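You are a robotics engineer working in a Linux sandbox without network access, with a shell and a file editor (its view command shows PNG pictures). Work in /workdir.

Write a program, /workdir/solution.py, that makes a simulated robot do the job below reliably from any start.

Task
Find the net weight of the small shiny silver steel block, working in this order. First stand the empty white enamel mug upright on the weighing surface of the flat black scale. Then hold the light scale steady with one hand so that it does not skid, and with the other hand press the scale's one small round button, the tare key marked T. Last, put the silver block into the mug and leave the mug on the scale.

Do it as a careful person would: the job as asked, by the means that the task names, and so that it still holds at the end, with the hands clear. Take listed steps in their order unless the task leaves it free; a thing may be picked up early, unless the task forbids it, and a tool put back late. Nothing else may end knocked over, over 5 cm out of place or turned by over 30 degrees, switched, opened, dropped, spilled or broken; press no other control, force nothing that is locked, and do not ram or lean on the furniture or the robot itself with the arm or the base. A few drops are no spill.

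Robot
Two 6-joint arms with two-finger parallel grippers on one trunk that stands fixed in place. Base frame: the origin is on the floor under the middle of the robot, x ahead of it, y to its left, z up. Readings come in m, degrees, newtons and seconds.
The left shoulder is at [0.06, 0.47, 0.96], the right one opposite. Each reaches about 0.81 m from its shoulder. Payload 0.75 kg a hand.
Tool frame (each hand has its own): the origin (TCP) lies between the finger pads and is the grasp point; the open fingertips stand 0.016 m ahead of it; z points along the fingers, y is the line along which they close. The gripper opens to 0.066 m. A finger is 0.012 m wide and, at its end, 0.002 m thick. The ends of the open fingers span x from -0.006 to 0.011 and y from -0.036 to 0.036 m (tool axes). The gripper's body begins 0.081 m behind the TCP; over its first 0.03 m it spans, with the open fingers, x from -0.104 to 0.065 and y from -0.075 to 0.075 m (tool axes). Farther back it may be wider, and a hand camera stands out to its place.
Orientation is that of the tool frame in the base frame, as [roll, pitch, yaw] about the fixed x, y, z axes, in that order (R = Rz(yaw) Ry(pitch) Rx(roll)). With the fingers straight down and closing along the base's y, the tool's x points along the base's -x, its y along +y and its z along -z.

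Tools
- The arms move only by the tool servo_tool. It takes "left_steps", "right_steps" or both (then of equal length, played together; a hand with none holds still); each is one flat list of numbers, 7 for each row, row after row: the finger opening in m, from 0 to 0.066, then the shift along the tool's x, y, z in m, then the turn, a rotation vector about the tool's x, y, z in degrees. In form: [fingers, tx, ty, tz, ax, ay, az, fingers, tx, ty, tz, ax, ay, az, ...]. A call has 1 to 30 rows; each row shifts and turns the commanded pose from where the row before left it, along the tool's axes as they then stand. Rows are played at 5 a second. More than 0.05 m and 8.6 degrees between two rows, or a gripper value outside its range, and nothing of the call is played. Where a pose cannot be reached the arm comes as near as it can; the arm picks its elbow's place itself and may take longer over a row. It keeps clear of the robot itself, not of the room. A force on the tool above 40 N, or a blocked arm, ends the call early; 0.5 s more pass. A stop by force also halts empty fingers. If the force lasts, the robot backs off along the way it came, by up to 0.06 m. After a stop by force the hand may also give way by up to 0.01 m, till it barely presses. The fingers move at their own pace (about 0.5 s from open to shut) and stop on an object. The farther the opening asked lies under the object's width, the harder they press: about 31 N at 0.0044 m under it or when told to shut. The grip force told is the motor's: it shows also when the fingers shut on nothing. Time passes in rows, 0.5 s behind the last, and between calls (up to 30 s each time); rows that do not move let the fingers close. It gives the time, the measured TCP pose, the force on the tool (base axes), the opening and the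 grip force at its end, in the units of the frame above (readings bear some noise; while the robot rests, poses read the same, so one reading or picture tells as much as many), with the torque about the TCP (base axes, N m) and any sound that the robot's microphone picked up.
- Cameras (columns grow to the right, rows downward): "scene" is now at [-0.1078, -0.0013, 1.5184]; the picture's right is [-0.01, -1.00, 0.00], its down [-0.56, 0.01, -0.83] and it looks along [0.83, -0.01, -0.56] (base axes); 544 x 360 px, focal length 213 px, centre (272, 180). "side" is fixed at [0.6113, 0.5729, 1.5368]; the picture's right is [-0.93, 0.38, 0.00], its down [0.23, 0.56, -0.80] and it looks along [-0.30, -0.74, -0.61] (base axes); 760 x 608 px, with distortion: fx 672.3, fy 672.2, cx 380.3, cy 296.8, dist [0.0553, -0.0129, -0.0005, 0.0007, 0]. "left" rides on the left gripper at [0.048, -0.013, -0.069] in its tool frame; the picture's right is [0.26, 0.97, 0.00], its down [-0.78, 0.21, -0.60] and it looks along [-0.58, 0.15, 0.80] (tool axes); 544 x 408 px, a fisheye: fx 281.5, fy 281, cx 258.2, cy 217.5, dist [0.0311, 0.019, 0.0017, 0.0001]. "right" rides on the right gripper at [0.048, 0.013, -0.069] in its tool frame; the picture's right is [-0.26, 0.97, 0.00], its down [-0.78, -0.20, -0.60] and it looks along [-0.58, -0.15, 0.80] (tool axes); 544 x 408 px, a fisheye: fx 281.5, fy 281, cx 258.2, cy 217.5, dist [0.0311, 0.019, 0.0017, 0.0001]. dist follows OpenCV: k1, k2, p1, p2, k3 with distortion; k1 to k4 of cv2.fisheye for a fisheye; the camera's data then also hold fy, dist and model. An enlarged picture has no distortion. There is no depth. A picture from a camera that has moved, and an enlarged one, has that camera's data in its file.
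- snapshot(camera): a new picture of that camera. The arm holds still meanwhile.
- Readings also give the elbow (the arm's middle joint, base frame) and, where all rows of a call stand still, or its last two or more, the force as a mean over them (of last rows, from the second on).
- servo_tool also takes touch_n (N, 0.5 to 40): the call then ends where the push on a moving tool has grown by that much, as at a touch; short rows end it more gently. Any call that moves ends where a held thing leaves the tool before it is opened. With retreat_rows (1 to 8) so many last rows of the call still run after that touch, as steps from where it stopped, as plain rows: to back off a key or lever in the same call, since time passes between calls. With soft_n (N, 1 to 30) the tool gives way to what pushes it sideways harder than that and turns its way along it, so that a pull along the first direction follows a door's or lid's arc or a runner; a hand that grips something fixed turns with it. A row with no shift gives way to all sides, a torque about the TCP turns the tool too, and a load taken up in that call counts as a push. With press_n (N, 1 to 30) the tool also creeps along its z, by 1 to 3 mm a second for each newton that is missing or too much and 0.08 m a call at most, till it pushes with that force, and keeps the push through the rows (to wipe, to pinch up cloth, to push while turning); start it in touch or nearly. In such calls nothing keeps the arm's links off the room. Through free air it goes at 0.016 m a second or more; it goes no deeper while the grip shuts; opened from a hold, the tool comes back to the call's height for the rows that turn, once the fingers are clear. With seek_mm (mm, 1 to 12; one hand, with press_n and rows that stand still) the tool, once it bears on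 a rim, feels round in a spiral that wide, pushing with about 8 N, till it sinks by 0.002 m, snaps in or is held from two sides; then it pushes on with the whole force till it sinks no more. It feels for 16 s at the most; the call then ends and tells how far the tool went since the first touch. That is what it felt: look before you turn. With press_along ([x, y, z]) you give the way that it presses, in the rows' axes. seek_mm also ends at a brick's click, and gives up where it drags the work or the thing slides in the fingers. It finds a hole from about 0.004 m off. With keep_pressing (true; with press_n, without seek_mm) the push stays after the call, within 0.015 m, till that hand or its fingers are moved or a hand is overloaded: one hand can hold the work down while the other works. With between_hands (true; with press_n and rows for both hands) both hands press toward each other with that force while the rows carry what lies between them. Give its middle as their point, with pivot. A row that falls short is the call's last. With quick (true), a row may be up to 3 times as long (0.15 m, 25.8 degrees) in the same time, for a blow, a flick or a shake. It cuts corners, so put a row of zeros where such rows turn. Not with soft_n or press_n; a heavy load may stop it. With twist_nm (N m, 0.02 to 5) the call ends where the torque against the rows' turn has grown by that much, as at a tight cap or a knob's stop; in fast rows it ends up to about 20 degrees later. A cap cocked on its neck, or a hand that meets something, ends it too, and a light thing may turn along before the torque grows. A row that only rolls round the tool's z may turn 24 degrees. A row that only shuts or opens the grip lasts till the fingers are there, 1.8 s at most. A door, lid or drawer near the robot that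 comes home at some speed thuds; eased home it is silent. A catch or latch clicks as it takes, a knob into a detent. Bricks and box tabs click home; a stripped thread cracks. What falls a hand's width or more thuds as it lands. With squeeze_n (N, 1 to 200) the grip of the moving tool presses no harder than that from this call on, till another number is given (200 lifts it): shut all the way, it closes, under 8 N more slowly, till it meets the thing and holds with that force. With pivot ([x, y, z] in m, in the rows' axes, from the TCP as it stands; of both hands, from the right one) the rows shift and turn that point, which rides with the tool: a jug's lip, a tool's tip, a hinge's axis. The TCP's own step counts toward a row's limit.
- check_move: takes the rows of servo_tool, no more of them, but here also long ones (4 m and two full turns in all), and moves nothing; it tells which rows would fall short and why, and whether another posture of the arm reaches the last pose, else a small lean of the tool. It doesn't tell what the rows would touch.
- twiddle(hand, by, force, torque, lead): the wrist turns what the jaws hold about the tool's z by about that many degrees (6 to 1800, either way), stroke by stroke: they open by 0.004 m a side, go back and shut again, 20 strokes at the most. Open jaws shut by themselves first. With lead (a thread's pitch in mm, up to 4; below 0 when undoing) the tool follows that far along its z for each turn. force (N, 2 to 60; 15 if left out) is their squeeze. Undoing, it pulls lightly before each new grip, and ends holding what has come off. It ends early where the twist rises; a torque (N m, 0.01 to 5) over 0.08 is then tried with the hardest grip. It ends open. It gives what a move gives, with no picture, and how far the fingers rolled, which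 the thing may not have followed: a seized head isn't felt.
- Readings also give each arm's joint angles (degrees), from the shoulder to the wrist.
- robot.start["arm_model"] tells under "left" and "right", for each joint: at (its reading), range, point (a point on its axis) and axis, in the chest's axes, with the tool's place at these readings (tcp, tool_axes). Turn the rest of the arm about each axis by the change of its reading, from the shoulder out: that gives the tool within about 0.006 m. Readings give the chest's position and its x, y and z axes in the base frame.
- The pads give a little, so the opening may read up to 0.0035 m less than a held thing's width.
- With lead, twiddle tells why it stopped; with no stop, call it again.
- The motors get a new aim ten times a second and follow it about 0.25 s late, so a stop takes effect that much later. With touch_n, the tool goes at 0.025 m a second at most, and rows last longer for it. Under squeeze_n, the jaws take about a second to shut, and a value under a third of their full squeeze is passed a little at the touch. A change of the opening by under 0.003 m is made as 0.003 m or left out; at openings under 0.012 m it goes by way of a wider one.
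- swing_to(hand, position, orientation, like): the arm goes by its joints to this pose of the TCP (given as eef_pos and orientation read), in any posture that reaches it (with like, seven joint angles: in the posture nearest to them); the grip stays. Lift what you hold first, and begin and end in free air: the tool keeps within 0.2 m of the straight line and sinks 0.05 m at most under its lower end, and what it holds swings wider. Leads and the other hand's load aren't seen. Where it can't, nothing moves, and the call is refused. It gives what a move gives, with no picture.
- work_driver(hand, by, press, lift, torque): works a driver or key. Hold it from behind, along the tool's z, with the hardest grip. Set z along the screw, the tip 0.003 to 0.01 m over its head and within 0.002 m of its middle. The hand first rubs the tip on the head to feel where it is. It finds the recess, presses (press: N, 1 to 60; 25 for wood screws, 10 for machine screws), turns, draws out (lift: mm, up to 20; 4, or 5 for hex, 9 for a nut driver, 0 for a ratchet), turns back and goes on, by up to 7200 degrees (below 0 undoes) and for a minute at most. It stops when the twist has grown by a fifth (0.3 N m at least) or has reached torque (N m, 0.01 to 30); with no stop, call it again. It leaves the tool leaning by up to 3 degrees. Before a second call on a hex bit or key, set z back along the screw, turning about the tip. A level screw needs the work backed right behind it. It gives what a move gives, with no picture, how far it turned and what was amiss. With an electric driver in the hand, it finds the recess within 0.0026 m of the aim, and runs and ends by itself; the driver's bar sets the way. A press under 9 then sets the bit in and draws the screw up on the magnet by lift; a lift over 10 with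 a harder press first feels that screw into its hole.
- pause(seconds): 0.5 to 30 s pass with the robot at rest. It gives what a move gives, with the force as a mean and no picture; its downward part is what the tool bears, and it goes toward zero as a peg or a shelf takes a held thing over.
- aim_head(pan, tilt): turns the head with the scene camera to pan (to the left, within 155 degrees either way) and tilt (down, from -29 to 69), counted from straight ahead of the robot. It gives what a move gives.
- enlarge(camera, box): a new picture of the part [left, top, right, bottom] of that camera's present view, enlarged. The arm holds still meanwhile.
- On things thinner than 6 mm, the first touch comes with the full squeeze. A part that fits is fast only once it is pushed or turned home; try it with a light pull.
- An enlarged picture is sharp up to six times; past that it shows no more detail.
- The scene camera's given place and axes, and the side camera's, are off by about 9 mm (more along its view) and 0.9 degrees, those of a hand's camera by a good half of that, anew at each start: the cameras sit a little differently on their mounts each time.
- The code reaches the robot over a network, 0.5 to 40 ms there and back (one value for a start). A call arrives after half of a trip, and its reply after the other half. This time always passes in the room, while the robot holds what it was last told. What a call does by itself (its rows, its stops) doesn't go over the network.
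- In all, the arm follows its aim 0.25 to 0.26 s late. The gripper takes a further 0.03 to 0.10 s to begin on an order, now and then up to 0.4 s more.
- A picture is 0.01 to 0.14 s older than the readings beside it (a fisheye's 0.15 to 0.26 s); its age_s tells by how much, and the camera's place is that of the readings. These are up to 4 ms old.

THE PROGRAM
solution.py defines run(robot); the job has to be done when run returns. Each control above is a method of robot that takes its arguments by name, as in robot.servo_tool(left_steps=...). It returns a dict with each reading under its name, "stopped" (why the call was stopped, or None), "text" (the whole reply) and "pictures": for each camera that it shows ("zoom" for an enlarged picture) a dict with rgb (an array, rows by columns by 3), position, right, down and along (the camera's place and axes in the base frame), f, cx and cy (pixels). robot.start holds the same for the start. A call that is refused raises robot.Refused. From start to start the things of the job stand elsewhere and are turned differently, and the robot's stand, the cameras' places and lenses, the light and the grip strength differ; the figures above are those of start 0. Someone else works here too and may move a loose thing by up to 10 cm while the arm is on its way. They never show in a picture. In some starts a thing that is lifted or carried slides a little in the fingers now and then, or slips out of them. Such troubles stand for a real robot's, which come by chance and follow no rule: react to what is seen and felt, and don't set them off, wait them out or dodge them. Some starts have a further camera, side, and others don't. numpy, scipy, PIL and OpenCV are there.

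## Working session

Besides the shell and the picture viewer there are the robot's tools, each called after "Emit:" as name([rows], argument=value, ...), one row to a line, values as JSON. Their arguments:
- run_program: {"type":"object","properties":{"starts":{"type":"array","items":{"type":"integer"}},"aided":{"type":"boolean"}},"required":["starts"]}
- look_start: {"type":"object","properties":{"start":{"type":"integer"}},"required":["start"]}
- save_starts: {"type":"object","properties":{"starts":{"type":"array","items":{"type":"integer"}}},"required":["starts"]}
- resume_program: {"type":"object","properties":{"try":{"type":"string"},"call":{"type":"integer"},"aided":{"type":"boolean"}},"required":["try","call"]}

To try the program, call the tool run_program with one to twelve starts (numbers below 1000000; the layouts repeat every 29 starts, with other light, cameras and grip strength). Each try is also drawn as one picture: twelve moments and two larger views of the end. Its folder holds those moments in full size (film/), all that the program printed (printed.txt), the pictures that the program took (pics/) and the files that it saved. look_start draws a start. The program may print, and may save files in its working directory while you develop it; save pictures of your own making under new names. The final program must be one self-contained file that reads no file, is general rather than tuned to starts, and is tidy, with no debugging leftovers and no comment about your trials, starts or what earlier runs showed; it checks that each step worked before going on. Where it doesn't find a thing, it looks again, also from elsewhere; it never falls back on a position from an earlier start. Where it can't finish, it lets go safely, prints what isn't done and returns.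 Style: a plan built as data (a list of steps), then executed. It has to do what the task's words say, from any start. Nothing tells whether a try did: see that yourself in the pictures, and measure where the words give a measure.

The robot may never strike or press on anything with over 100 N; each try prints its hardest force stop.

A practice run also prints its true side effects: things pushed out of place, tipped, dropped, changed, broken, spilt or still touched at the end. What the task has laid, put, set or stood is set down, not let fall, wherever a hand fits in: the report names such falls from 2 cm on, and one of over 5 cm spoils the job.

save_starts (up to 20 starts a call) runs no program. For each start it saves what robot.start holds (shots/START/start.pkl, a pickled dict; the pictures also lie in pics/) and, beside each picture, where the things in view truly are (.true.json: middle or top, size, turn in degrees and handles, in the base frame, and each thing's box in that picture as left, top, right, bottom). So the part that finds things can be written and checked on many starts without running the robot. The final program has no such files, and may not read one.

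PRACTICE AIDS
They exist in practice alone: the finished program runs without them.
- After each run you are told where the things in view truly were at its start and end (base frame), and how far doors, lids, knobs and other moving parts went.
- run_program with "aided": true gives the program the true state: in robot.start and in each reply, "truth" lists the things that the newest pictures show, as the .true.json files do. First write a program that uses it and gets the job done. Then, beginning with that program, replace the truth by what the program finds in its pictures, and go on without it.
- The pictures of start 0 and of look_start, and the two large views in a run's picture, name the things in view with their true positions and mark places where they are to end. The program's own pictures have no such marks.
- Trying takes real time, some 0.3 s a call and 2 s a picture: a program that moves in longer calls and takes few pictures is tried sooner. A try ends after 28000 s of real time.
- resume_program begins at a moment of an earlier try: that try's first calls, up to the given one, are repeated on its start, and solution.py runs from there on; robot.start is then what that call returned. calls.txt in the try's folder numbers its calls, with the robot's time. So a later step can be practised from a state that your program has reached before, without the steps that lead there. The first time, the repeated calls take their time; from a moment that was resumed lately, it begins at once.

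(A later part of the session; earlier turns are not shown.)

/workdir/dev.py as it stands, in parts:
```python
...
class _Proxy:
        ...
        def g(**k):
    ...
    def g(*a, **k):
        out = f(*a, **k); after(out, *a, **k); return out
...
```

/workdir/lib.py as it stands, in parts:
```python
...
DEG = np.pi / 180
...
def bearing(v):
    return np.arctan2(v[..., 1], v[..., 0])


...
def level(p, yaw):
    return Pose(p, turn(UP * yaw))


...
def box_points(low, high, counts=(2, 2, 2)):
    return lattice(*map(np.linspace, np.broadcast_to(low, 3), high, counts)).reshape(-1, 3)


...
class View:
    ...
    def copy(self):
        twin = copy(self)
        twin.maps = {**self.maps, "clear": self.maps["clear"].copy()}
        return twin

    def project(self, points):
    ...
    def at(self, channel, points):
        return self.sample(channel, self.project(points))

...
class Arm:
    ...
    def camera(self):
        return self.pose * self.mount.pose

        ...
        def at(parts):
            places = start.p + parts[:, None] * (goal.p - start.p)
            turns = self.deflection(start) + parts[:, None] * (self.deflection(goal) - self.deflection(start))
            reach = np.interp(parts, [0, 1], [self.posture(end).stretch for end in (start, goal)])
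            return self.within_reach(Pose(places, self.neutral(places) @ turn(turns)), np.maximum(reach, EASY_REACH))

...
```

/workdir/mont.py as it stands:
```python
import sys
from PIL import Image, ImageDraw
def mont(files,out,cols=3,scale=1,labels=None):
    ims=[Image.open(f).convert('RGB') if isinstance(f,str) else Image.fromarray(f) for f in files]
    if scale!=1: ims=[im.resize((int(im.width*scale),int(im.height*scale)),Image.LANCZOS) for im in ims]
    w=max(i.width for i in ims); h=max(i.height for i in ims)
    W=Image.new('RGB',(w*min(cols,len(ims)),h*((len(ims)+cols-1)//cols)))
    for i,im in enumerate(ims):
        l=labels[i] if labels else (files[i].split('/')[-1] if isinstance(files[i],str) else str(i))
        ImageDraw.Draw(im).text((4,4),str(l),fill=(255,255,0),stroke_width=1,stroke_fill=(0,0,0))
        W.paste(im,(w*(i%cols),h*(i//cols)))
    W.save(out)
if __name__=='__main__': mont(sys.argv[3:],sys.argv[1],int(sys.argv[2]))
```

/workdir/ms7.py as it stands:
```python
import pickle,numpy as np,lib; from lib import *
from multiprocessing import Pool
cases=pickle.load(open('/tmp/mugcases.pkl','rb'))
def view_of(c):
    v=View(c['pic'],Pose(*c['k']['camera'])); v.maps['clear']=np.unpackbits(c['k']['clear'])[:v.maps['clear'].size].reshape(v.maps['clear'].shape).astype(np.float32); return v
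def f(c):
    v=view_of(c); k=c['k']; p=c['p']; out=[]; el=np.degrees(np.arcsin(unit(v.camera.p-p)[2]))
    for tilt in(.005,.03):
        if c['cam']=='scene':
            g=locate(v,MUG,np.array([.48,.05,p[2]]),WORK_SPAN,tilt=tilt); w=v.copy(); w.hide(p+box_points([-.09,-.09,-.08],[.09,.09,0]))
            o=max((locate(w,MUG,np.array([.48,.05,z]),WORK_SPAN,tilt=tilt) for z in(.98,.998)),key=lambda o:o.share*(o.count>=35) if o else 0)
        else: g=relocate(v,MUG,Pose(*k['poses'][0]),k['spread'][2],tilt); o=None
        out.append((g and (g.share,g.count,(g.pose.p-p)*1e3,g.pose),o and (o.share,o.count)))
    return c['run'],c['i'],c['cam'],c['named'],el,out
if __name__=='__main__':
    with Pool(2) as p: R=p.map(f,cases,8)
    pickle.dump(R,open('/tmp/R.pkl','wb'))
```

```bash
cd /workdir && ./nv runs/025_start155 | cut -c1-220 | head -150
```

```text
 9 4.0 SURVEY scale [ 5.1 -0.4 0. ] 0.4 mug [ 5.4 -3.4 -0.2] 6.0 block [ 4.1 -1.4 1.4] -0.4 end 1.0
 15 10.4 MEASURE l scale ok scale [-0.7 -0.5 -1.1] 0.7 mug [-0.4 -3.5 -1.3] 6.0 block [-1.7 -1.6 0.3] -0.4
 21 17.0 MEASURE l scale ok scale [ 1.6 -0.2 -1. ] 0.6 mug [ 1.9 -3.1 -1.2] 6.0 block [ 0.6 -1.2 0.4] -0.4
 22 18.7 grip l (0,) w 0.0 21.9 
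 39 35.6 SURVEY scale [ 3.8 -1.5 0. ] 0.4 mug [ 3.5 -3.4 -0.2] 6.0 block [ 2.8 -1.8 1.4] -0.4 end 3.0
 45 42.3 MEASURE l scale ok scale [-0.9 -0.9 -1.6] 0.6 mug [-1.2 -2.8 -1.8] 6.0 block [-1.9 -1.2 -0.2] -0.4
 51 47.0 MEASURE l mug ok scale [-2.9 -2.2 -2.6] 0.4 mug [-0.6 -3.2 -0.8] 6.0 block [-3.9 -2.5 -1.2] -0.4
 51 47.0 plan Move 0.9 goal t22 grip t22
 57 54.5 MEASURE l mug ok scale [-2.9 -2.2 -2.6] 0.4 mug [-0.3 -3.3 -0.1] 6.0 block [-3.9 -2.5 -1.2] -0.4
 58 56.0 grip l (0.044,) w 0.0441 0.0 
 63 61.4 grip l (0,) w 0.0042 29.1 
 77 76.5 grip l ((0.03),) w 0.0297 0.0 
 84 82.1 SURVEY scale [ 4.2 -1.5 0. ] 0.3 mug [ 5.4 -2.5 -0.2] 3.0 block [ 2.9 -1.8 1.4] -0.5 end 6.0
 90 88.7 MEASURE r scale ok scale [ 3.1 1.2 -1.2] -0.4 mug [ 8.1 6.8 -3.5] 3.0 block [1.9 0.9 0.2] -0.5
 97 96.3 MEASURE l scale ok scale [-1.2 -0.9 -1.4] 0.4 mug [-0.3 -0.9 -1.5] 3.0 block [-2.4 -1.1 -0.1] -0.5
 97 96.3 plan Tare 6.1 left False
103 105.3 MEASURE l scale ok scale [ 0.5 0.4 -0.6] 0.7 mug [ 0.8 -2.2 -0.7] 3.0 block [-0.7 0.1 0.8] -0.5
104 107.1 grip l (0,) w 0.0 22.3 
112 115.9 READ press l False miss [ 0.9 -0.1 0.7] bear 11.2 F [0.1, 1.0, 28.3] scale [502. 248. 918.]
118 123.0 MEASURE r scale ok scale [-0.3 -0.1 4.6] 0.0 mug [-11.5 -19.4 5.7] 3.0 block [-1.5 -0.3 6. ] -0.5
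119 124.7 grip r (0,) w 0.0 21.8 
123 130.0 READ hold False w 0.0 bear 11.3 scale [502. 248. 918.]
127 134.5 !! servo_tool None : click
127 134.5 READ press r True miss [ 0.9 1.6 -0.1] bear -5.0 F [5.9, 8.0, 6.5] scale [502. 248. 918.]
129 136.7 READ hold False w 0.0 bear 11.3 scale [502. 247. 918.]
130 137.8 !! servo_tool stopped in row 3 (right hand): the force on the tool passed its limit at 40 N (the readings are from after the stop)
131 139.9 !! servo_tool stopped in row 9 (right hand): the force on the tool passed its limit at 40 N (the readings are from after the stop)
132 141.8 !! servo_tool stopped in row 7 (right hand): the force on the tool passed its limit at 40 N (the readings are from after the stop)
132 141.8 SETBACK the right arm was stopped: stopped in row 7 (right hand): the force on the tool passed its limit at 40 N (the readings are
142 155.5 SURVEY scale [ 2.9 -1.6 0. ] 0.0 mug [ 3. -4.1 -0.2] 3.0 block [ 1.4 -2.1 1.3] -0.6 end 10.1
148 161.9 MEASURE r scale ok scale [ 3.5 2.7 -0.8] -0.0 mug [ 8.3 7.1 -3.1] 3.0 block [2. 2.2 0.5] -0.6
155 169.4 MEASURE l scale ok scale [-1.1 -0.2 -1.1] 0.2 mug [-0.2 -1.1 -1.2] 3.0 block [-2.6 -0.6 0.2] -0.6
155 169.4 plan Tare 6.1 left False
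161 178.6 MEASURE l scale ok scale [ 0.5 1. -0.6] 0.6 mug [ 0.4 -2.3 -0.5] 3.0 block [-1. 0.5 0.7] -0.6
162 180.4 grip l (0,) w 0.0 20.2 
170 189.2 READ press l False miss [0.3 0. 0.6] bear 10.9 F [-1.2, 4.1, 28.4] scale [502. 247. 918.]
176 196.2 MEASURE r scale ok scale [-0.3 0.6 4.9] -0.1 mug [-3.8 -3.7 4.5] 3.0 block [-1.8 0.1 6.2] -0.6
177 197.9 grip r (0,) w 0.0 22.6 
181 203.3 READ hold False w 0.0 bear 11.0 scale [502. 247. 918.]
183 205.5 !! servo_tool None : click stops so far: 3, the hardest at 40 N
183 205.5 READ press r True miss [-0.7 -0. -1.4] bear -4.3 F [4.2, 5.3, 6.1] scale [502. 247. 918.]
185 207.7 READ hold False w 0.0 bear 11.0 scale [502. 247. 918.]
186 208.8 !! servo_tool stopped in row 4 (right hand): the force on the tool passed its limit at 40 N (the readings are from after the stop)
196 223.4 SURVEY scale [ 3.5 -1.6 0. ] -0.0 mug [ 3.5 -3.1 -0.2] 4.0 block [ 1.9 -1.9 1.2] -2.3 end 14.1
197 223.4 READ weigh 0 scale [502. 247. 918.]
201 223.4 SURVEY scale [ 3.2 -1.9 0. ] -0.1 mug [ 3. -3.4 -0.2] 4.0 block [ 1.6 -2. 1.2] -2.3 end 15.1
207 234.4 MEASURE l scale ok scale [-1. -0.5 -1.2] 0.1 mug [-0.5 -0.7 -1.2] 4.0 block [-2.5 -0.7 0. ] -2.3
214 239.8 MEASURE l block ok scale [-1.6 -3. 2. ] 0.0 mug [-1.1 -3.2 2. ] 4.0 block [-0.9 -1. -0.1] -0.8
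214 239.8 plan Move 2.1 goal t8 grip t37
221 251.2 MEASURE l block FAILED scale [-1.6 -3. 2. ] 0.0 mug [-1.1 -3.2 2. ] 4.0 block [ 9.1 68. -0.1] -0.8
221 251.2 SETBACK the block is not where it was
228 258.7 SURVEY scale [ 3.2 -1.8 0. ] -0.1 mug [ 3.1 -3.4 -0.2] 4.0 block [ 0.8 -1.6 1.2] -1.8 end 18.2
234 268.0 MEASURE l scale ok scale [-1.1 -0.5 -1.3] 0.1 mug [-0.5 -0.5 -1.2] 4.0 block [-3.5 -0.2 -0.1] -1.8
241 273.2 MEASURE l block ok scale [-1.1 -0.5 -1.3] 0.1 mug [-0.5 -0.5 -1.2] 4.0 block [-1.3 -1.5 0. ] -0.7
241 273.2 plan Move 2.0 goal t8 grip t50
248 284.6 MEASURE l block ok scale [-1.1 -0.5 -1.3] 0.1 mug [-0.5 -0.5 -1.2] 4.0 block [-1.6 -2. -3. ] -0.1
249 286.1 grip l ((0.057999999999999996),) w 0.0577 0.1 
254 291.6 grip l (0,) w 0.0294 29.1 
260 297.8 MEASURE l mug ok scale [-1.1 -0.5 -1.3] 0.1 mug [-0.4 -0.9 -0.4] 4.0 block [-206.6 -197. -136. ] -79.1
265 304.2 grip l (0.0354,) w 0.0353 0.0 
278 311.2 SURVEY scale [ 3.1 -1.8 0. ] -0.1 mug [ 3.2 -3.4 -0.2] 3.0 end 20.2
279 311.2 READ weigh 140 scale [502. 247. 918.]
```

```bash
cd /workdir && ./nv runs/025_start155 112 142; ./nv runs/025_start155 181 196; python3 - <<'E'
import pickle,numpy as np
log=pickle.load(open('runs/025_start155/log.pkl','rb'))
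for i in list(range(116,137))+list(range(183,192)):
    n,_,k,r=log[i]
    if n=='servo_tool': print(i+1,len(list(k.values())[0])//7,r['right_eef_pos'],r['right_orientation'],r['right_wrist_force'],r['right_joint angles'],r['right_elbow'],r['stopped'] and r['stopped'][:20])
E
```

```text
112 115.9 nudge l miss [ 0.1 -0. 2.9] sag [-0.1 0.4 11.2] rot [-0. -0.1 0. ] F [0.1, 1.0, 28.3] w 0.0
112 115.9 READ press l False miss [ 0.9 -0.1 0.7] bear 11.2 F [0.1, 1.0, 28.3] scale [502. 248. 918.]
114 122.0 nudge r miss [ 0.4 1.3 -0.9] sag [-0.3 0.7 -3.5] rot [-0.3 -0.1 0. ] F [2.2, 4.8, 6.7] w 0.0661
114 122.0 travel r[t61 r-44 s0.557] [ 383.6 154.3 1031.7] sag [-0.3 0.7 -3.5] rot [-0.3 -0.1 0. ]
117 123.0 locate scale 1.00 117/180 sd 0.6
117 123.0 lean r seen [ 0.3 -0.7 0.6] sd [0.2 0.2 0.2] offs [ 0.1 0.3 -0.2 0.4 -1.4]
118 123.0 locate mug 0.89 78/88 sd 2.1
118 123.0 MEASURE r scale ok scale [-0.3 -0.1 4.6] 0.0 mug [-11.5 -19.4 5.7] 3.0 block [-1.5 -0.3 6. ] -0.5
119 124.7 grip r (0,) w 0.0 21.8 sag [-1.1 1.3 -5.2]
120 126.8 nudge r miss [ 1.3 -0.7 0.5] sag [ 0.4 -3.1 -13.9] rot [ 0.2 -0.3 -0.4] F [-17.2, -29.6, -1.9] w 0.0
121 128.0 nudge r miss [-0.5 0.7 0.2] sag [ 0.2 -2.2 -13.3] rot [-0. 0.2 0.1] F [-13.5, -22.5, 1.5] w 0.0
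122 129.0 nudge r miss [0.4 0.3 0.1] sag [ -0. -1.7 -13.3] rot [-0.1 -0. 0. ] F [-18.6, -30.4, -0.7] w 0.0
123 130.0 READ hold False w 0.0 bear 11.3 scale [502. 248. 918.]
124 131.1 nudge r miss [0.2 1.5 3.5] sag [ 0.3 -0.1 -5.4] rot [ 0.7 -0.3 0. ] F [4.0, 5.7, 6.9] w 0.0
125 132.2 nudge r miss [-0.5 -0.5 -2.4] sag [ 0.4 -0.9 -7.8] rot [-0.2 0.1 0.1] F [4.4, 7.8, 5.6] w 0.0
126 133.3 nudge r miss [ 0.3 -0.2 -0.7] sag [ 0.9 -1. -7.3] rot [-0.2 0. -0. ] F [1.1, 0.1, 5.3] w 0.0
127 134.5 !! servo_tool None : click
127 134.5 nudge r miss [0.5 0.6 1.6] sag [ 1.3 -0.5 -5. ] rot [ 0.4 -0.2 -0.1] F [5.9, 8.0, 6.5] w 0.0
127 134.5 READ press r True miss [ 0.9 1.6 -0.1] bear -5.0 F [5.9, 8.0, 6.5] scale [502. 248. 918.]
128 135.7 nudge r miss [ 0. -0.3 -10.1] sag [ 0.7 -1. -48.6] rot [-0.7 0.3 0. ] F [-0.5, -3.0, -8.9] w 0.0
129 136.7 READ hold False w 0.0 bear 11.3 scale [502. 247. 918.]
130 137.8 !! servo_tool stopped in row 3 (right hand): the force on the tool passed its limit at 40 N (the readings are from after the stop); the comm
131 139.9 !! servo_tool stopped in row 9 (right hand): the force on the tool passed its limit at 40 N (the readings are from after the stop); the comm
132 141.8 !! servo_tool stopped in row 7 (right hand): the force on the tool passed its limit at 40 N (the readings are from after the stop); the comm
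132 141.8 SETBACK the right arm was stopped: stopped in row 7 (right hand): the force on the tool passed its limit at 40 N (the readings are from afte
133 143.6 nudge l miss [ 0.7 0.8 12.3] sag [-2. 0.6 -1. ] rot [-0.4 -1. 0.3] F [1.1, -1.0, -10.3] w 0.0
136 149.6 nudge r miss [-0.7 3. 3.3] sag [ -0.3 6.2 -28.3] rot [ 0.7 -0.4 -0.2] F [16.2, 29.8, 0.8] w 0.0
140 155.5 locate scale 0.85 153/180 sd 2.0
141 155.5 locate mug 1.00 88/88 sd 2.7
142 155.5 locate block 1.00 44/44 sd 1.6
142 155.5 SURVEY scale [ 2.9 -1.6 0. ] 0.0 mug [ 3. -4.1 -0.2] 3.0 block [ 1.4 -2.1 1.3] -0.6 end 10.1
181 203.3 READ hold False w 0.0 bear 11.0 scale [502. 247. 918.]
182 204.4 nudge r miss [-1.1 -0.5 -5.4] sag [-0.6 -1. -7.9] rot [-0.4 0.3 -0. ] F [-1.2, -3.4, 4.7] w 0.0
183 205.5 !! servo_tool None : click stops so far: 3, the hardest at 40 N
183 205.5 nudge r miss [ 0.4 -0.1 0.4] sag [ 0.1 -0.6 -4.3] rot [ 0.3 -0.3 0. ] F [4.2, 5.3, 6.1] w 0.0
183 205.5 READ press r True miss [-0.7 -0. -1.4] bear -4.3 F [4.2, 5.3, 6.1] scale [502. 247. 918.]
184 206.7 nudge r miss [ -1.3 -0.8 -10.4] sag [ -0.9 -0.7 -47.5] rot [-0.8 0.6 -0. ] F [-4.1, -5.6, -8.3] w 0.0
185 207.7 READ hold False w 0.0 bear 11.0 scale [502. 247. 918.]
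186 208.8 !! servo_tool stopped in row 4 (right hand): the force on the tool passed its limit at 40 N (the readings are from after the stop); the comm
187 211.5 nudge r miss [-0.2 0.4 9.3] sag [ -0.5 2.7 -29.8] rot [ 1.1 -0.7 0.1] F [18.3, 31.2, -0.3] w 0.0
190 219.2 nudge l miss [ 0.4 1.3 11.4] sag [-2.2 1.1 -1.9] rot [-0.3 -0.9 0.4] F [0.6, -1.2, -9.6] w 0.0
194 223.4 locate scale 0.84 152/180 sd 2.0
195 223.4 locate mug 1.00 88/88 sd 2.7
196 223.4 locate block 1.00 44/44 sd 1.6
196 223.4 SURVEY scale [ 3.5 -1.6 0. ] -0.0 mug [ 3.5 -3.1 -0.2] 4.0 block [ 1.9 -1.9 1.2] -2.3 end 14.1
119 3 [0.3832, 0.1563, 1.0291] [-150.7, 57.2, -75.3] [-3.8, -5.3, 0.9] [60.0, 38.4, 0.0, 58.2, 24.4, 24.0, -45.2] [0.177, -0.2681, 1.1581] None
120 8 [0.3965, 0.1992, 0.9664] [-150.6, 57.4, -76.7] [-17.2, -29.6, -1.9] [61.4, 53.1, 0.0, 43.0, 18.4, 23.2, -38.3] [0.1919, -0.228, 1.092] None
121 3 [0.3971, 0.2068, 0.9549] [-151.6, 57.3, -77.1] [-13.5, -22.5, 1.5] [61.5, 56.5, 0.0, 38.4, 18.4, 24.9, -37.9] [0.1949, -0.221, 1.0759] None
122 2 [0.3988, 0.2088, 0.9505] [-151.2, 57.2, -76.8] [-18.6, -30.4, -0.7] [61.5, 57.6, 0.0, 37.2, 18.0, 24.9, -37.7] [0.196, -0.2188, 1.0699] None
124 3 [0.399, 0.2102, 0.9508] [-150.4, 57.8, -76.1] [4.0, 5.7, 6.9] [61.5, 57.8, 0.0, 37.2, 18.7, 24.1, -38.5] [0.196, -0.2188, 1.0699] None
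125 3 [0.3985, 0.2097, 0.9454] [-150.6, 57.6, -76.2] [4.4, 7.8, 5.6] [61.5, 58.0, 0.0, 37.7, 19.1, 23.6, -39.0] [0.1959, -0.219, 1.069] None
126 3 [0.3988, 0.2095, 0.9417] [-150.7, 57.4, -76.3] [1.1, 0.1, 5.3] [61.5, 58.2, 0.0, 38.0, 19.2, 23.3, -39.1] [0.1958, -0.2181, 1.068] None
127 3 [0.3992, 0.21, 0.9402] [-150.1, 57.7, -75.9] [5.9, 8.0, 6.5] [61.6, 58.2, 0.0, 38.5, 19.5, 22.4, -39.6] [0.1958, -0.2181, 1.068] None
128 3 [0.3985, 0.2083, 0.9455] [-152.0, 56.7, -77.5] [-0.5, -3.0, -8.9] [61.5, 58.1, 0.0, 36.8, 17.4, 25.5, -37.2] [0.1958, -0.2181, 1.068] None
130 6 [0.3978, 0.2072, 0.9546] [-151.1, 57.1, -76.4] [-18.6, -30.1, -0.3] [61.5, 56.8, 0.0, 37.9, 18.4, 25.2, -38.4] [0.1951, -0.221, 1.0742] stopped in row 3 (ri
131 11 [0.3982, 0.2044, 0.9718] [-150.0, 57.6, -76.0] [-17.6, -30.1, -1.8] [61.5, 54.9, 0.0, 38.8, 17.2, 25.2, -37.1] [0.1941, -0.2239, 1.0841] stopped in row 9 (ri
132 9 [0.3966, 0.2027, 0.975] [-149.7, 57.7, -75.3] [-17.8, -30.4, -1.8] [61.4, 53.9, 0.0, 40.2, 18.3, 24.8, -38.4] [0.1931, -0.2261, 1.089] stopped in row 7 (ri
133 6 [0.3968, 0.2033, 0.9744] [-149.6, 57.7, -75.3] [-15.3, -24.3, -0.3] [61.4, 54.1, 0.0, 40.0, 18.2, 24.8, -38.4] [0.1931, -0.2262, 1.0881] None
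134 15 [0.3968, 0.2036, 0.9745] [-149.6, 57.7, -75.2] [-10.9, -18.8, -0.1] [61.4, 54.2, 0.0, 39.8, 18.2, 24.9, -38.4] [0.1929, -0.226, 1.0869] None
136 6 [0.3871, 0.1814, 1.021] [-148.7, 58.3, -74.7] [16.2, 29.8, 0.8] [61.3, 44.5, 0.0, 49.7, 18.8, 24.0, -38.9] [0.181, -0.248, 1.1319] None
137 23 [0.248, -0.4696, 1.151] [178.8, -0.5, -179.6] [-3.6, 0.3, -11.5] [-1.1, -28.9, 0.0, 99.6, 1.2, 109.9, -1.1] [-0.033, -0.468, 1.2508] None
184 3 [0.3972, 0.2076, 0.9455] [-152.6, 56.7, -78.2] [-4.1, -5.6, -8.3] [61.6, 57.6, 0.0, 37.7, 17.4, 25.3, -36.8] [0.196, -0.2191, 1.071] None
186 6 [0.3954, 0.2045, 0.9532] [-152.7, 56.6, -77.9] [-17.9, -29.5, -0.8] [61.5, 56.0, 0.0, 39.3, 18.4, 25.5, -37.9] [0.195, -0.2221, 1.0791] stopped in row 4 (ri
187 11 [0.3884, 0.1842, 0.9978] [-150.8, 57.6, -76.6] [18.3, 31.2, -0.3] [61.3, 46.5, 0.0, 49.6, 19.4, 23.2, -39.2] [0.1839, -0.2429, 1.1227] None
188 23 [0.2476, -0.4733, 1.1484] [178.7, -0.2, -179.7] [-5.6, 1.6, -12.0] [-2.4, -29.4, 0.0, 100.4, 1.4, 109.2, -2.3] [-0.0348, -0.4659, 1.2511] None
190 6 [0.2483, -0.4704, 1.1569] [180.0, -0.4, -179.9] [-8.0, -1.6, -11.4] [-0.1, -28.6, 0.0, 98.2, 0.0, 110.8, -0.2] [-0.0309, -0.4699, 1.2522] None
191 15 [0.2487, -0.4704, 1.1575] [-179.9, -0.3, -179.9] [-5.5, -0.9, -7.5] [0.0, -28.6, 0.0, 98.0, -0.1, 110.9, -0.2] [-0.0309, -0.4699, 1.2522] None
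```

```bash
cd /workdir && ls -la /tmp/R.pkl /tmp/mugcases.pkl; cat ms8.py; python3 - <<'E'
import pickle,numpy as np,lib
R=pickle.load(open('/tmp/R.pkl','rb'))
np.set_printoptions(precision=2,suppress=True,linewidth=200)
for lab,sel in (('head',lambda r:r[2]=='scene'),('named',lambda r:r[2]!='scene' and r[3]),('side>15',lambda r:r[2]!='scene' and not r[3] and r[4]>15),('side<15',lambda r:r[2]!='scene' and not r[3] and r[4]<=15)):
    S=[r for r in R if sel(r)]
    for t in (0,1):
        G=[r[5][t][0] for r in S if r[5][t][0] and (r[5][t][0][1]>=35 or lab=='named')]
        e=np.array([np.hypot(*g[2][:2]) for g in G]); z=np.array([abs(g[2][2]) for g in G]); sh=np.array([g[0] for g in G])
        print(lab,t,len(S),len(G),'xy',np.percentile(e,[50,90,98,100]),'z',np.percentile(z,[50,90,100]),'share',np.percentile(sh,[0,2,5,10,50]))
S=[r for r in R if r[2]=='scene']
for t in(0,1): print(np.sort([r[5][t][1][0] for r in S if r[5][t][1] and r[5][t][1][1]>=35])[::-1][:25])
E
```

```text
-rw-r--r-- 1 agent agent    410709 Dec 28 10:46 /tmp/R.pkl
-rw-r--r-- 1 agent agent 653680940 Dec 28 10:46 /tmp/mugcases.pkl
import pickle,numpy as np; from lib import *
R=pickle.load(open('/tmp/R.pkl','rb')); np.set_printoptions(precision=2,suppress=True,linewidth=160)
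for j in(0,1):
    H=[r for r in R if r[2]=='scene']; print('tilt',j,'head true low',sorted((round(float(r[5][j][0][0]),2) if r[5][j][0] else 0,r[0],r[1]) for r in H)[:6])
    print('  phantoms',sorted(round(float(r[5][j][1][0]),2) for r in H if r[5][j][1] and r[5][j][1][1]>=35)[-12:])
    for named in(True,False):
      for lo,hi in((-90,15),(15,25),(25,35),(35,50),(50,91)):
        S=[r for r in R if r[2]!='scene' and r[3]==named and lo<=r[4]<hi]; F=[r[5][j][0] for r in S if r[5][j][0]]
        if F:
            e=np.array([np.linalg.norm(g[2]) for g in F]); s=np.array([g[0] for g in F]); print('  named' if named else '  side ',lo,hi,len(S),len(F),'err',np.percentile(e,[50,90,100]),'share',np.percentile(s,[0,5,20]),'share of bad',np.sort(s[e>22]))
head 0 133 133 xy [ 12.85  27.4   33.22 297.45] z [0.22 0.52 0.92] share [0.61 0.87 0.94 0.97 1.  ]
head 1 133 133 xy [12.47 25.47 31.77 35.07] z [0.27 0.51 0.81] share [0.78 0.9  0.92 0.95 1.  ]
named 0 224 210 xy [  3.38   7.19 288.29 291.86] z [ 2.36  7.05 23.54] share [0.6  0.65 0.93 1.   1.  ]
named 1 224 211 xy [  3.4    7.13 288.09 292.6 ] z [ 2.41  7.36 24.46] share [0.64 0.67 0.96 1.   1.  ]
side>15 0 427 213 xy [ 2.83  7.2  11.43 19.46] z [ 2.17  5.02 12.73] share [0.65 0.73 0.85 0.97 1.  ]
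side>15 1 427 215 xy [ 3.    7.73 12.41 18.88] z [ 2.03  5.42 13.05] share [0.77 0.89 0.94 0.98 1.  ]
side<15 0 172 34 xy [ 7.77 25.71 53.83 68.35] z [ 2.49  7.05 16.17] share [0.66 0.66 0.66 0.68 0.9 ]
side<15 1 172 29 xy [ 7.53 25.47 33.41 43.01] z [2.15 7.07 7.91] share [0.7  0.75 0.8  0.87 1.  ]
[0.72 0.72 0.7  0.7  0.69 0.69 0.69 0.69 0.68 0.68 0.68 0.68 0.68 0.68 0.67 0.67 0.67 0.67 0.67 0.67 0.67 0.67 0.67 0.66 0.66]
[0.81 0.78 0.78 0.78 0.77 0.77 0.77 0.77 0.76 0.75 0.75 0.75 0.75 0.74 0.74 0.74 0.74 0.74 0.74 0.74 0.73 0.73 0.73 0.73 0.73]
```

```bash
cd /workdir && cat > hb.py <<'E'
import pickle,numpy as np,lib,sys; from lib import *
from ms7 import cases,view_of
R=pickle.load(open('/tmp/R.pkl','rb'))
bearings = np.arange(0, 360, 4) * DEG
arch = np.array([[0.052, 0, -0.012], [0.058, 0, -0.012], [0.064, 0, -0.015], [0.069, 0, -0.021], [0.072, 0, -0.028]])
out=[]
for c,r in zip(cases,R):
    g=r[5][1][0]
    if not g or g[0]<.82 or np.hypot(*g[2][:2])>50: continue
    v=view_of(c); rim=g[3].p
    S={ch:np.array([v.at(ch,[level(rim,b)(arch+[0,y,0]) for b in bearings]) for y in (0,.014,-.014)]) for ch in('warm','light')}
    out.append(dict(run=c['run'],i=c['i'],cam=c['cam'],named=c['named'],el=r[4],yaw=c['yaw'],tilt=c['tilt'],S=S,count=g[1]))
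pickle.dump(out,open('/tmp/H.pkl','wb')); print(len(out))
E
python3 hb.py; cat > hb2.py <<'E'
import pickle,numpy as np; from lib import *
np.set_printoptions(precision=2,suppress=True,linewidth=200)
H=pickle.load(open('/tmp/H.pkl','rb')); bearings = np.arange(0, 360, 4) * DEG
def old(S):
    m,l,r=S['warm']; return np.nan_to_num(np.clip((l+r)/2-m,-.05,.2)).mean(1)
def both(S,k=1):
    m,l,r=S['warm']; a=(l+r)/2-m
    m,l,r=S['light']; b=m-(l+r)/2
    return np.nan_to_num(np.clip(a+k*b,-.05,.25)).mean(1)
def mins(S,k=1):
    m,l,r=S['warm']-k*S['light']; return np.nan_to_num(np.clip(np.minimum(l,r)-m,-.05,.25)).mean(1)
def mx(S,k=1):
    w=S['warm']; L=S['light']
    side=[np.maximum(w[j]-w[0],k*(L[0]-L[j])) for j in(1,2)]
    return np.nan_to_num(np.clip(np.minimum(*side),-.05,.2)).mean(1)
for name,f in (('old',old),('both',both),('both.5',lambda S:both(S,.5)),('mins',mins),('mins.5',lambda S:mins(S,.5)),('mx',mx),('mx.5',lambda S:mx(S,.5))):
  for lab,sel in (('head',lambda h:h['cam']=='scene'),('steep',lambda h:h['cam']!='scene' and h['named'] and h['el']>45)):
    E=[]
    for h in H:
        if sel(h):
            c=gaussian_filter1d(f(h['S']),1,mode='wrap'); e=abs((bearings[c.argmax()]-h['yaw']+np.pi)%(2*np.pi)-np.pi)/DEG; E.append((e,c.max()))
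    E=np.array(E); bad=E[:,0]>15
    print(name,lab,len(E),'bad',bad.sum(),'err90 %.1f'%np.percentile(E[~bad,0],90),'good c',np.percentile(E[~bad,1],[0,2,10,50]),'bad',E[bad][:12].T)
E
python3 hb2.py
```

```text
602
old head 132 bad 61 err90 8.0 good c [0.07 0.1  0.12 0.15] bad [[ 56.   171.   172.   126.    41.    25.    61.   175.   177.   142.   173.    46.  ]
 [  0.12   0.13   0.13   0.14   0.14   0.15   0.1    0.12   0.12   0.14   0.14   0.14]]
old steep 135 bad 54 err90 6.0 good c [0.06 0.07 0.09 0.17] bad [[136.   134.   155.    42.    42.   131.   173.    81.    42.   110.    77.    97.  ]
 [  0.16   0.05   0.06   0.08   0.09   0.1    0.07   0.18   0.13   0.14   0.1    0.07]]
both head 132 bad 31 err90 7.0 good c [0.14 0.15 0.17 0.19] bad [[121.   120.    42.    41.    25.   173.   161.   161.    68.    67.    67.    76.  ]
 [  0.18   0.18   0.18   0.19   0.22   0.21   0.21   0.2    0.18   0.21   0.22   0.17]]
both steep 135 bad 45 err90 5.0 good c [0.09 0.09 0.17 0.21] bad [[128.    74.    97.    38.    42.   145.    85.   150.   126.    77.    51.    45.  ]
 [  0.07   0.07   0.09   0.09   0.1    0.09   0.16   0.13   0.05   0.1    0.04   0.11]]
both.5 head 132 bad 28 err90 7.0 good c [0.13 0.14 0.16 0.18] bad [[171.   172.    42.    41.    25.   173.   121.    67.    67.    76.    66.   150.  ]
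 [  0.16   0.17   0.17   0.18   0.21   0.19   0.14   0.18   0.19   0.14   0.09   0.19]]
both.5 steep 135 bad 43 err90 5.0 good c [0.08 0.09 0.15 0.21] bad [[132.    74.    97.    38.    42.   149.    85.   154.    58.    77.    97.    41.  ]
 [  0.11   0.05   0.08   0.1    0.11   0.06   0.19   0.09   0.06   0.11   0.06   0.07]]
mins head 132 bad 8 err90 7.0 good c [0.04 0.06 0.13 0.17] bad [[121.   126.   121.    97.   155.   126.   153.   177.  ]
 [  0.08   0.09   0.09   0.11   0.11   0.02   0.11   0.14]]
mins steep 135 bad 37 err90 4.0 good c [0.01 0.04 0.09 0.2 ] bad [[ 70.    77.    62.    62.   149.    85.   150.   126.    47.    45.    46.   178.  ]
 [  0.05   0.     0.02   0.02   0.06   0.13   0.04   0.01   0.03   0.04   0.04   0.09]]
mins.5 head 132 bad 12 err90 7.0 good c [0.02 0.08 0.11 0.16] bad [[130.   157.   121.   126.   121.    97.    97.    42.    34.   153.    77.   177.  ]
 [  0.02   0.02   0.06   0.06   0.08   0.09   0.08   0.03   0.03   0.09   0.02   0.13]]
mins.5 steep 135 bad 37 err90 4.0 good c [0.   0.04 0.09 0.2 ] bad [[132.   155.    58.    62.   149.    85.   150.    58.    97.   125.   106.   178.  ]
 [  0.04   0.01   0.01   0.01   0.04   0.1    0.02   0.01   0.04   0.02   0.02   0.06]]
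mx head 132 bad 14 err90 7.0 good c [0.05 0.07 0.11 0.15] bad [[ 93.   162.    68.   126.   131.    97.    97.   168.   142.   153.    77.    47.  ]
 [  0.09   0.14   0.16   0.09   0.09   0.11   0.11   0.08   0.06   0.11   0.07   0.12]]
mx steep 135 bad 46 err90 4.2 good c [0.06 0.07 0.14 0.16] bad [[132.    74.   151.    74.    82.   149.    85.   154.   114.   137.    97.    93.  ]
 [  0.06   0.04   0.05   0.06   0.06   0.05   0.15   0.06   0.04   0.06   0.06   0.06]]
mx.5 head 132 bad 13 err90 7.0 good c [0.03 0.07 0.1  0.13] bad [[130.   127.   121.   126.   131.    97.    97.    46.   106.   153.    77.    71.  ]
 [  0.05   0.05   0.06   0.07   0.07   0.08   0.08   0.05   0.03   0.09   0.06   0.04]]
mx.5 steep 135 bad 43 err90 4.0 good c [0.04 0.06 0.11 0.16] bad [[132.    74.   151.    74.    82.   149.    85.   154.    70.    97.    93.    46.  ]
 [  0.05   0.04   0.05   0.05   0.05   0.04   0.12   0.04   0.03   0.06   0.06   0.02]]
```

```bash
cd /workdir && cat > hb3.py <<'E'
import pickle,numpy as np,cv2; from lib import *
from ms7 import cases,view_of
from mont import mont
H=pickle.load(open('/tmp/H.pkl','rb')); bearings = np.arange(0, 360, 4) * DEG
C={(c['run'],c['i']):c for c in cases}
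def mins(S,k=1):
    m,l,r=S['warm']-k*S['light']; return np.nan_to_num(np.clip(np.minimum(l,r)-m,-.05,.25)).mean(1)
ims=[];lab=[]
for h in H:
    if h['cam']=='scene' or (h['named'] and h['el']>45):
        c=gaussian_filter1d(mins(h['S']),1,mode='wrap'); b=bearings[c.argmax()]; e=abs((b-h['yaw']+np.pi)%(2*np.pi)-np.pi)/DEG
        if e>15 and (h['cam']=='scene' or c.max()>.055):
            k=C[h['run'],h['i']]; v=view_of(k); im=((k['pic']['rgb']/255)**.75*255).astype('uint8').copy()
            for yaw,col in((h['yaw'],(0,255,0)),(b,(255,0,0))):
                u=v.project(level(k['p'],yaw)([[.07,0,-.02]]))[0]; cv2.circle(im,(int(u[0]),int(u[1])),3,col,-1)
            u=v.project(k['p']+box_points([-.09,-.09,-.06],[.09,.09,0])); lo=np.maximum(u.min(0),0).astype(int); hi=u.max(0).astype(int)
            ims.append(cv2.resize(im[lo[1]:hi[1],lo[0]:hi[0]],(260,220))); lab.append('%s %d %.2f'%(h['run'][-7:],h['i'],c.max()))
print(len(ims)); mont(ims[:24],'/tmp/b.png',6,1,lab[:24])
E
python3 hb3.py
```

```text
21
```

View /tmp/b.png

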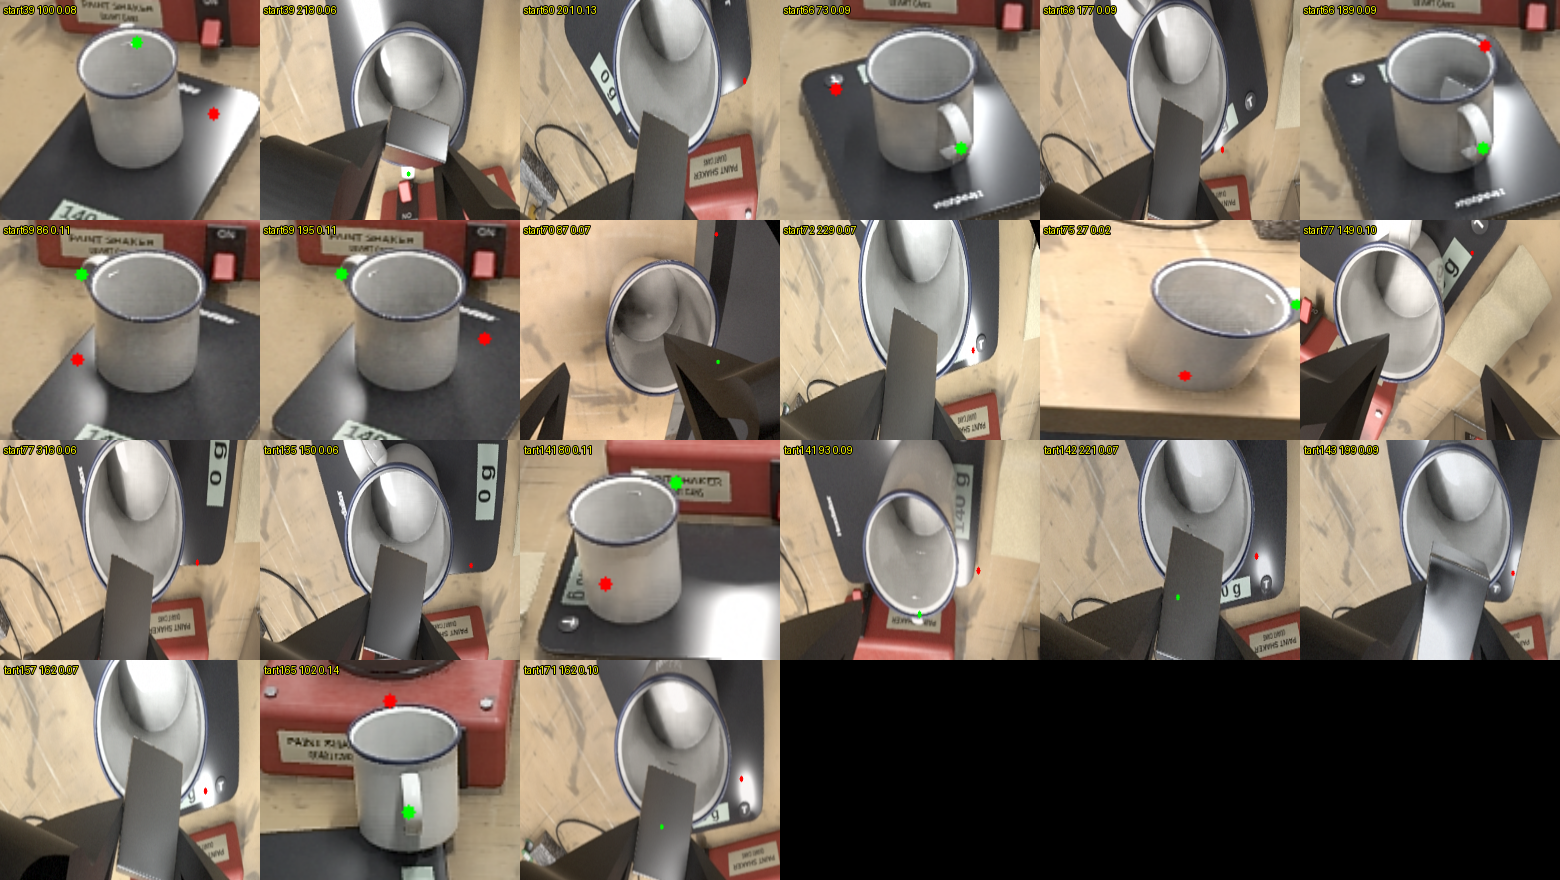

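```bash
cd /workdir && cat > hb4.py <<'E'
import pickle,numpy as np,lib,sys; from lib import *
from ms7 import cases,view_of
np.set_printoptions(precision=2,suppress=True,linewidth=200)
R=pickle.load(open('/tmp/R.pkl','rb'))
bearings = np.arange(0, 360, 3) * DEG
arch = np.array([[0.052, 0, -0.012], [0.058, 0, -0.012], [0.064, 0, -0.015], [0.069, 0, -0.021], [0.072, 0, -0.028]])
ys=np.arange(-14,15)*.001
out=[]
for c,r in zip(cases,R):
    g=r[5][1][0]
    if not g or g[0]<.82 or np.hypot(*g[2][:2])>50: continue
    if c['cam']!='scene' and not(c['named'] and r[4]>35): continue
    v=view_of(c); rim=g[3].p; d=np.linalg.norm(v.camera.p-rim)
    S={ch:np.array([v.at(ch,[level(rim,b)(arch+[0,y,0]) for b in bearings]) for y in ys]) for ch in('warm','light')}
    out.append(dict(run=c['run'],i=c['i'],cam=c['cam'],el=r[4],d=d,yaw=c['yaw'],S=S,far=bearing(rim-v.camera.p),hid=1-v.maps['clear'].mean()))
pickle.dump(out,open('/tmp/H.pkl','wb')); print(len(out))
print(np.array([(h['d'],h['hid'],h['el']) for h in out if h['cam']!='scene'])[:40].T)
E
python3 hb4.py; cat > hb5.py <<'E'
import pickle,numpy as np; from lib import *
np.set_printoptions(precision=2,suppress=True,linewidth=200)
H=pickle.load(open('/tmp/H.pkl','rb')); bearings = np.arange(0, 360, 3) * DEG
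def con(S,a,b,k,cap):
    M=S['warm']-k*S['light']; c=np.minimum(M[14+b]-M[14+a],M[14-b]-M[14-a])
    return gaussian_filter1d(np.nan_to_num(np.clip(c,-.05,cap)).mean(1),1,mode='wrap')
rng=np.random.default_rng(0)
for a,b,k,cap in((0,14,1,.25),(0,11,1,.25),(3,11,1,.25),(3,11,1,.15),(3,12,1.5,.25),(2,10,1,.2),(3,13,1,.2)):
  for lab,sel in (('head',lambda h:h['cam']=='scene'),('insp',lambda h:h['cam']!='scene' and h['d']>.15)):
    S=[h for h in H if sel(h)]; Cs=[con(h['S'],a,b,k,cap) for h in S]; res=[]
    for w in (0,.2,.35,.5):
        row=[]
        for prior in('far','true','wrong'):
            bad=0
            for h,c in zip(S,Cs):
                p={'far':h['far'],'true':h['yaw']+.05,'wrong':h['yaw']+rng.choice([-1,1])*rng.uniform(.8,3)}[prior]
                s=c+w*cap*np.exp(4*(np.cos(bearings-p)-1)); bad+=abs((bearings[s.argmax()]-h['yaw']+np.pi)%(2*np.pi)-np.pi)/DEG>20
            row.append(int(bad))
        res.append(row)
    print(a,b,k,cap,lab,len(S),res)
E
python3 hb5.py
```

```text
305
[[ 0.16  0.11  0.13  0.17  0.12  0.17  0.12  0.17  0.18  0.12  0.17  0.1   0.13  0.16  0.11  0.13  0.17  0.12  0.17  0.13  0.17  0.12  0.13  0.17  0.12  0.13  0.16  0.13  0.19  0.13  0.17  0.12
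   0.17  0.11  0.13  0.18  0.17  0.11  0.13  0.14]
 [ 0.25  0.25  0.37  0.27  0.27  0.28  0.49  0.28  0.27  0.27  0.28  0.28  0.51  0.27  0.27  0.38  0.27  0.27  0.25  0.39  0.27  0.27  0.37  0.24  0.24  0.36  0.29  0.29  0.28  0.46  0.26  0.26
   0.26  0.26  0.41  0.3   0.29  0.29  0.47  0.34]
 [85.12 44.55 65.16 87.18 63.18 45.01 49.19 44.29 88.15 46.7  84.89 43.82 68.63 84.91 55.82 59.02 85.64 49.47 86.87 43.25 86.72 48.29 64.68 84.52 51.33 56.77 80.52 57.59 39.89 54.63 89.15 39.24
  83.36 35.45 49.27 86.85 45.88 43.98 52.03 57.42]]
0 14 1 0.25 head 132 [[8, 8, 8], [8, 1, 10], [13, 1, 17], [51, 0, 28]]
0 14 1 0.25 insp 78 [[4, 4, 4], [5, 4, 6], [7, 0, 5], [12, 0, 8]]
0 11 1 0.25 head 132 [[8, 8, 8], [8, 2, 15], [8, 1, 16], [40, 0, 30]]
0 11 1 0.25 insp 78 [[4, 4, 4], [4, 2, 5], [4, 0, 6], [13, 0, 12]]
3 11 1 0.25 head 132 [[6, 6, 6], [5, 2, 11], [8, 0, 16], [21, 0, 25]]
3 11 1 0.25 insp 78 [[5, 5, 5], [5, 1, 5], [7, 0, 7], [11, 0, 12]]
3 11 1 0.15 head 132 [[8, 8, 8], [9, 3, 10], [15, 1, 20], [45, 0, 25]]
3 11 1 0.15 insp 78 [[5, 5, 5], [5, 3, 5], [9, 0, 7], [14, 0, 12]]
3 12 1.5 0.25 head 132 [[5, 5, 5], [7, 0, 12], [12, 0, 14], [48, 0, 28]]
3 12 1.5 0.25 insp 78 [[6, 6, 6], [8, 3, 7], [10, 0, 7], [16, 0, 13]]
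2 10 1 0.2 head 132 [[7, 7, 7], [7, 2, 13], [8, 1, 15], [34, 0, 31]]
2 10 1 0.2 insp 78 [[4, 4, 4], [4, 1, 5], [6, 0, 6], [15, 0, 13]]
3 13 1 0.2 head 132 [[9, 9, 9], [7, 1, 12], [19, 0, 18], [55, 0, 34]]
3 13 1 0.2 insp 78 [[6, 6, 6], [7, 3, 7], [11, 0, 6], [14, 0, 13]]
```

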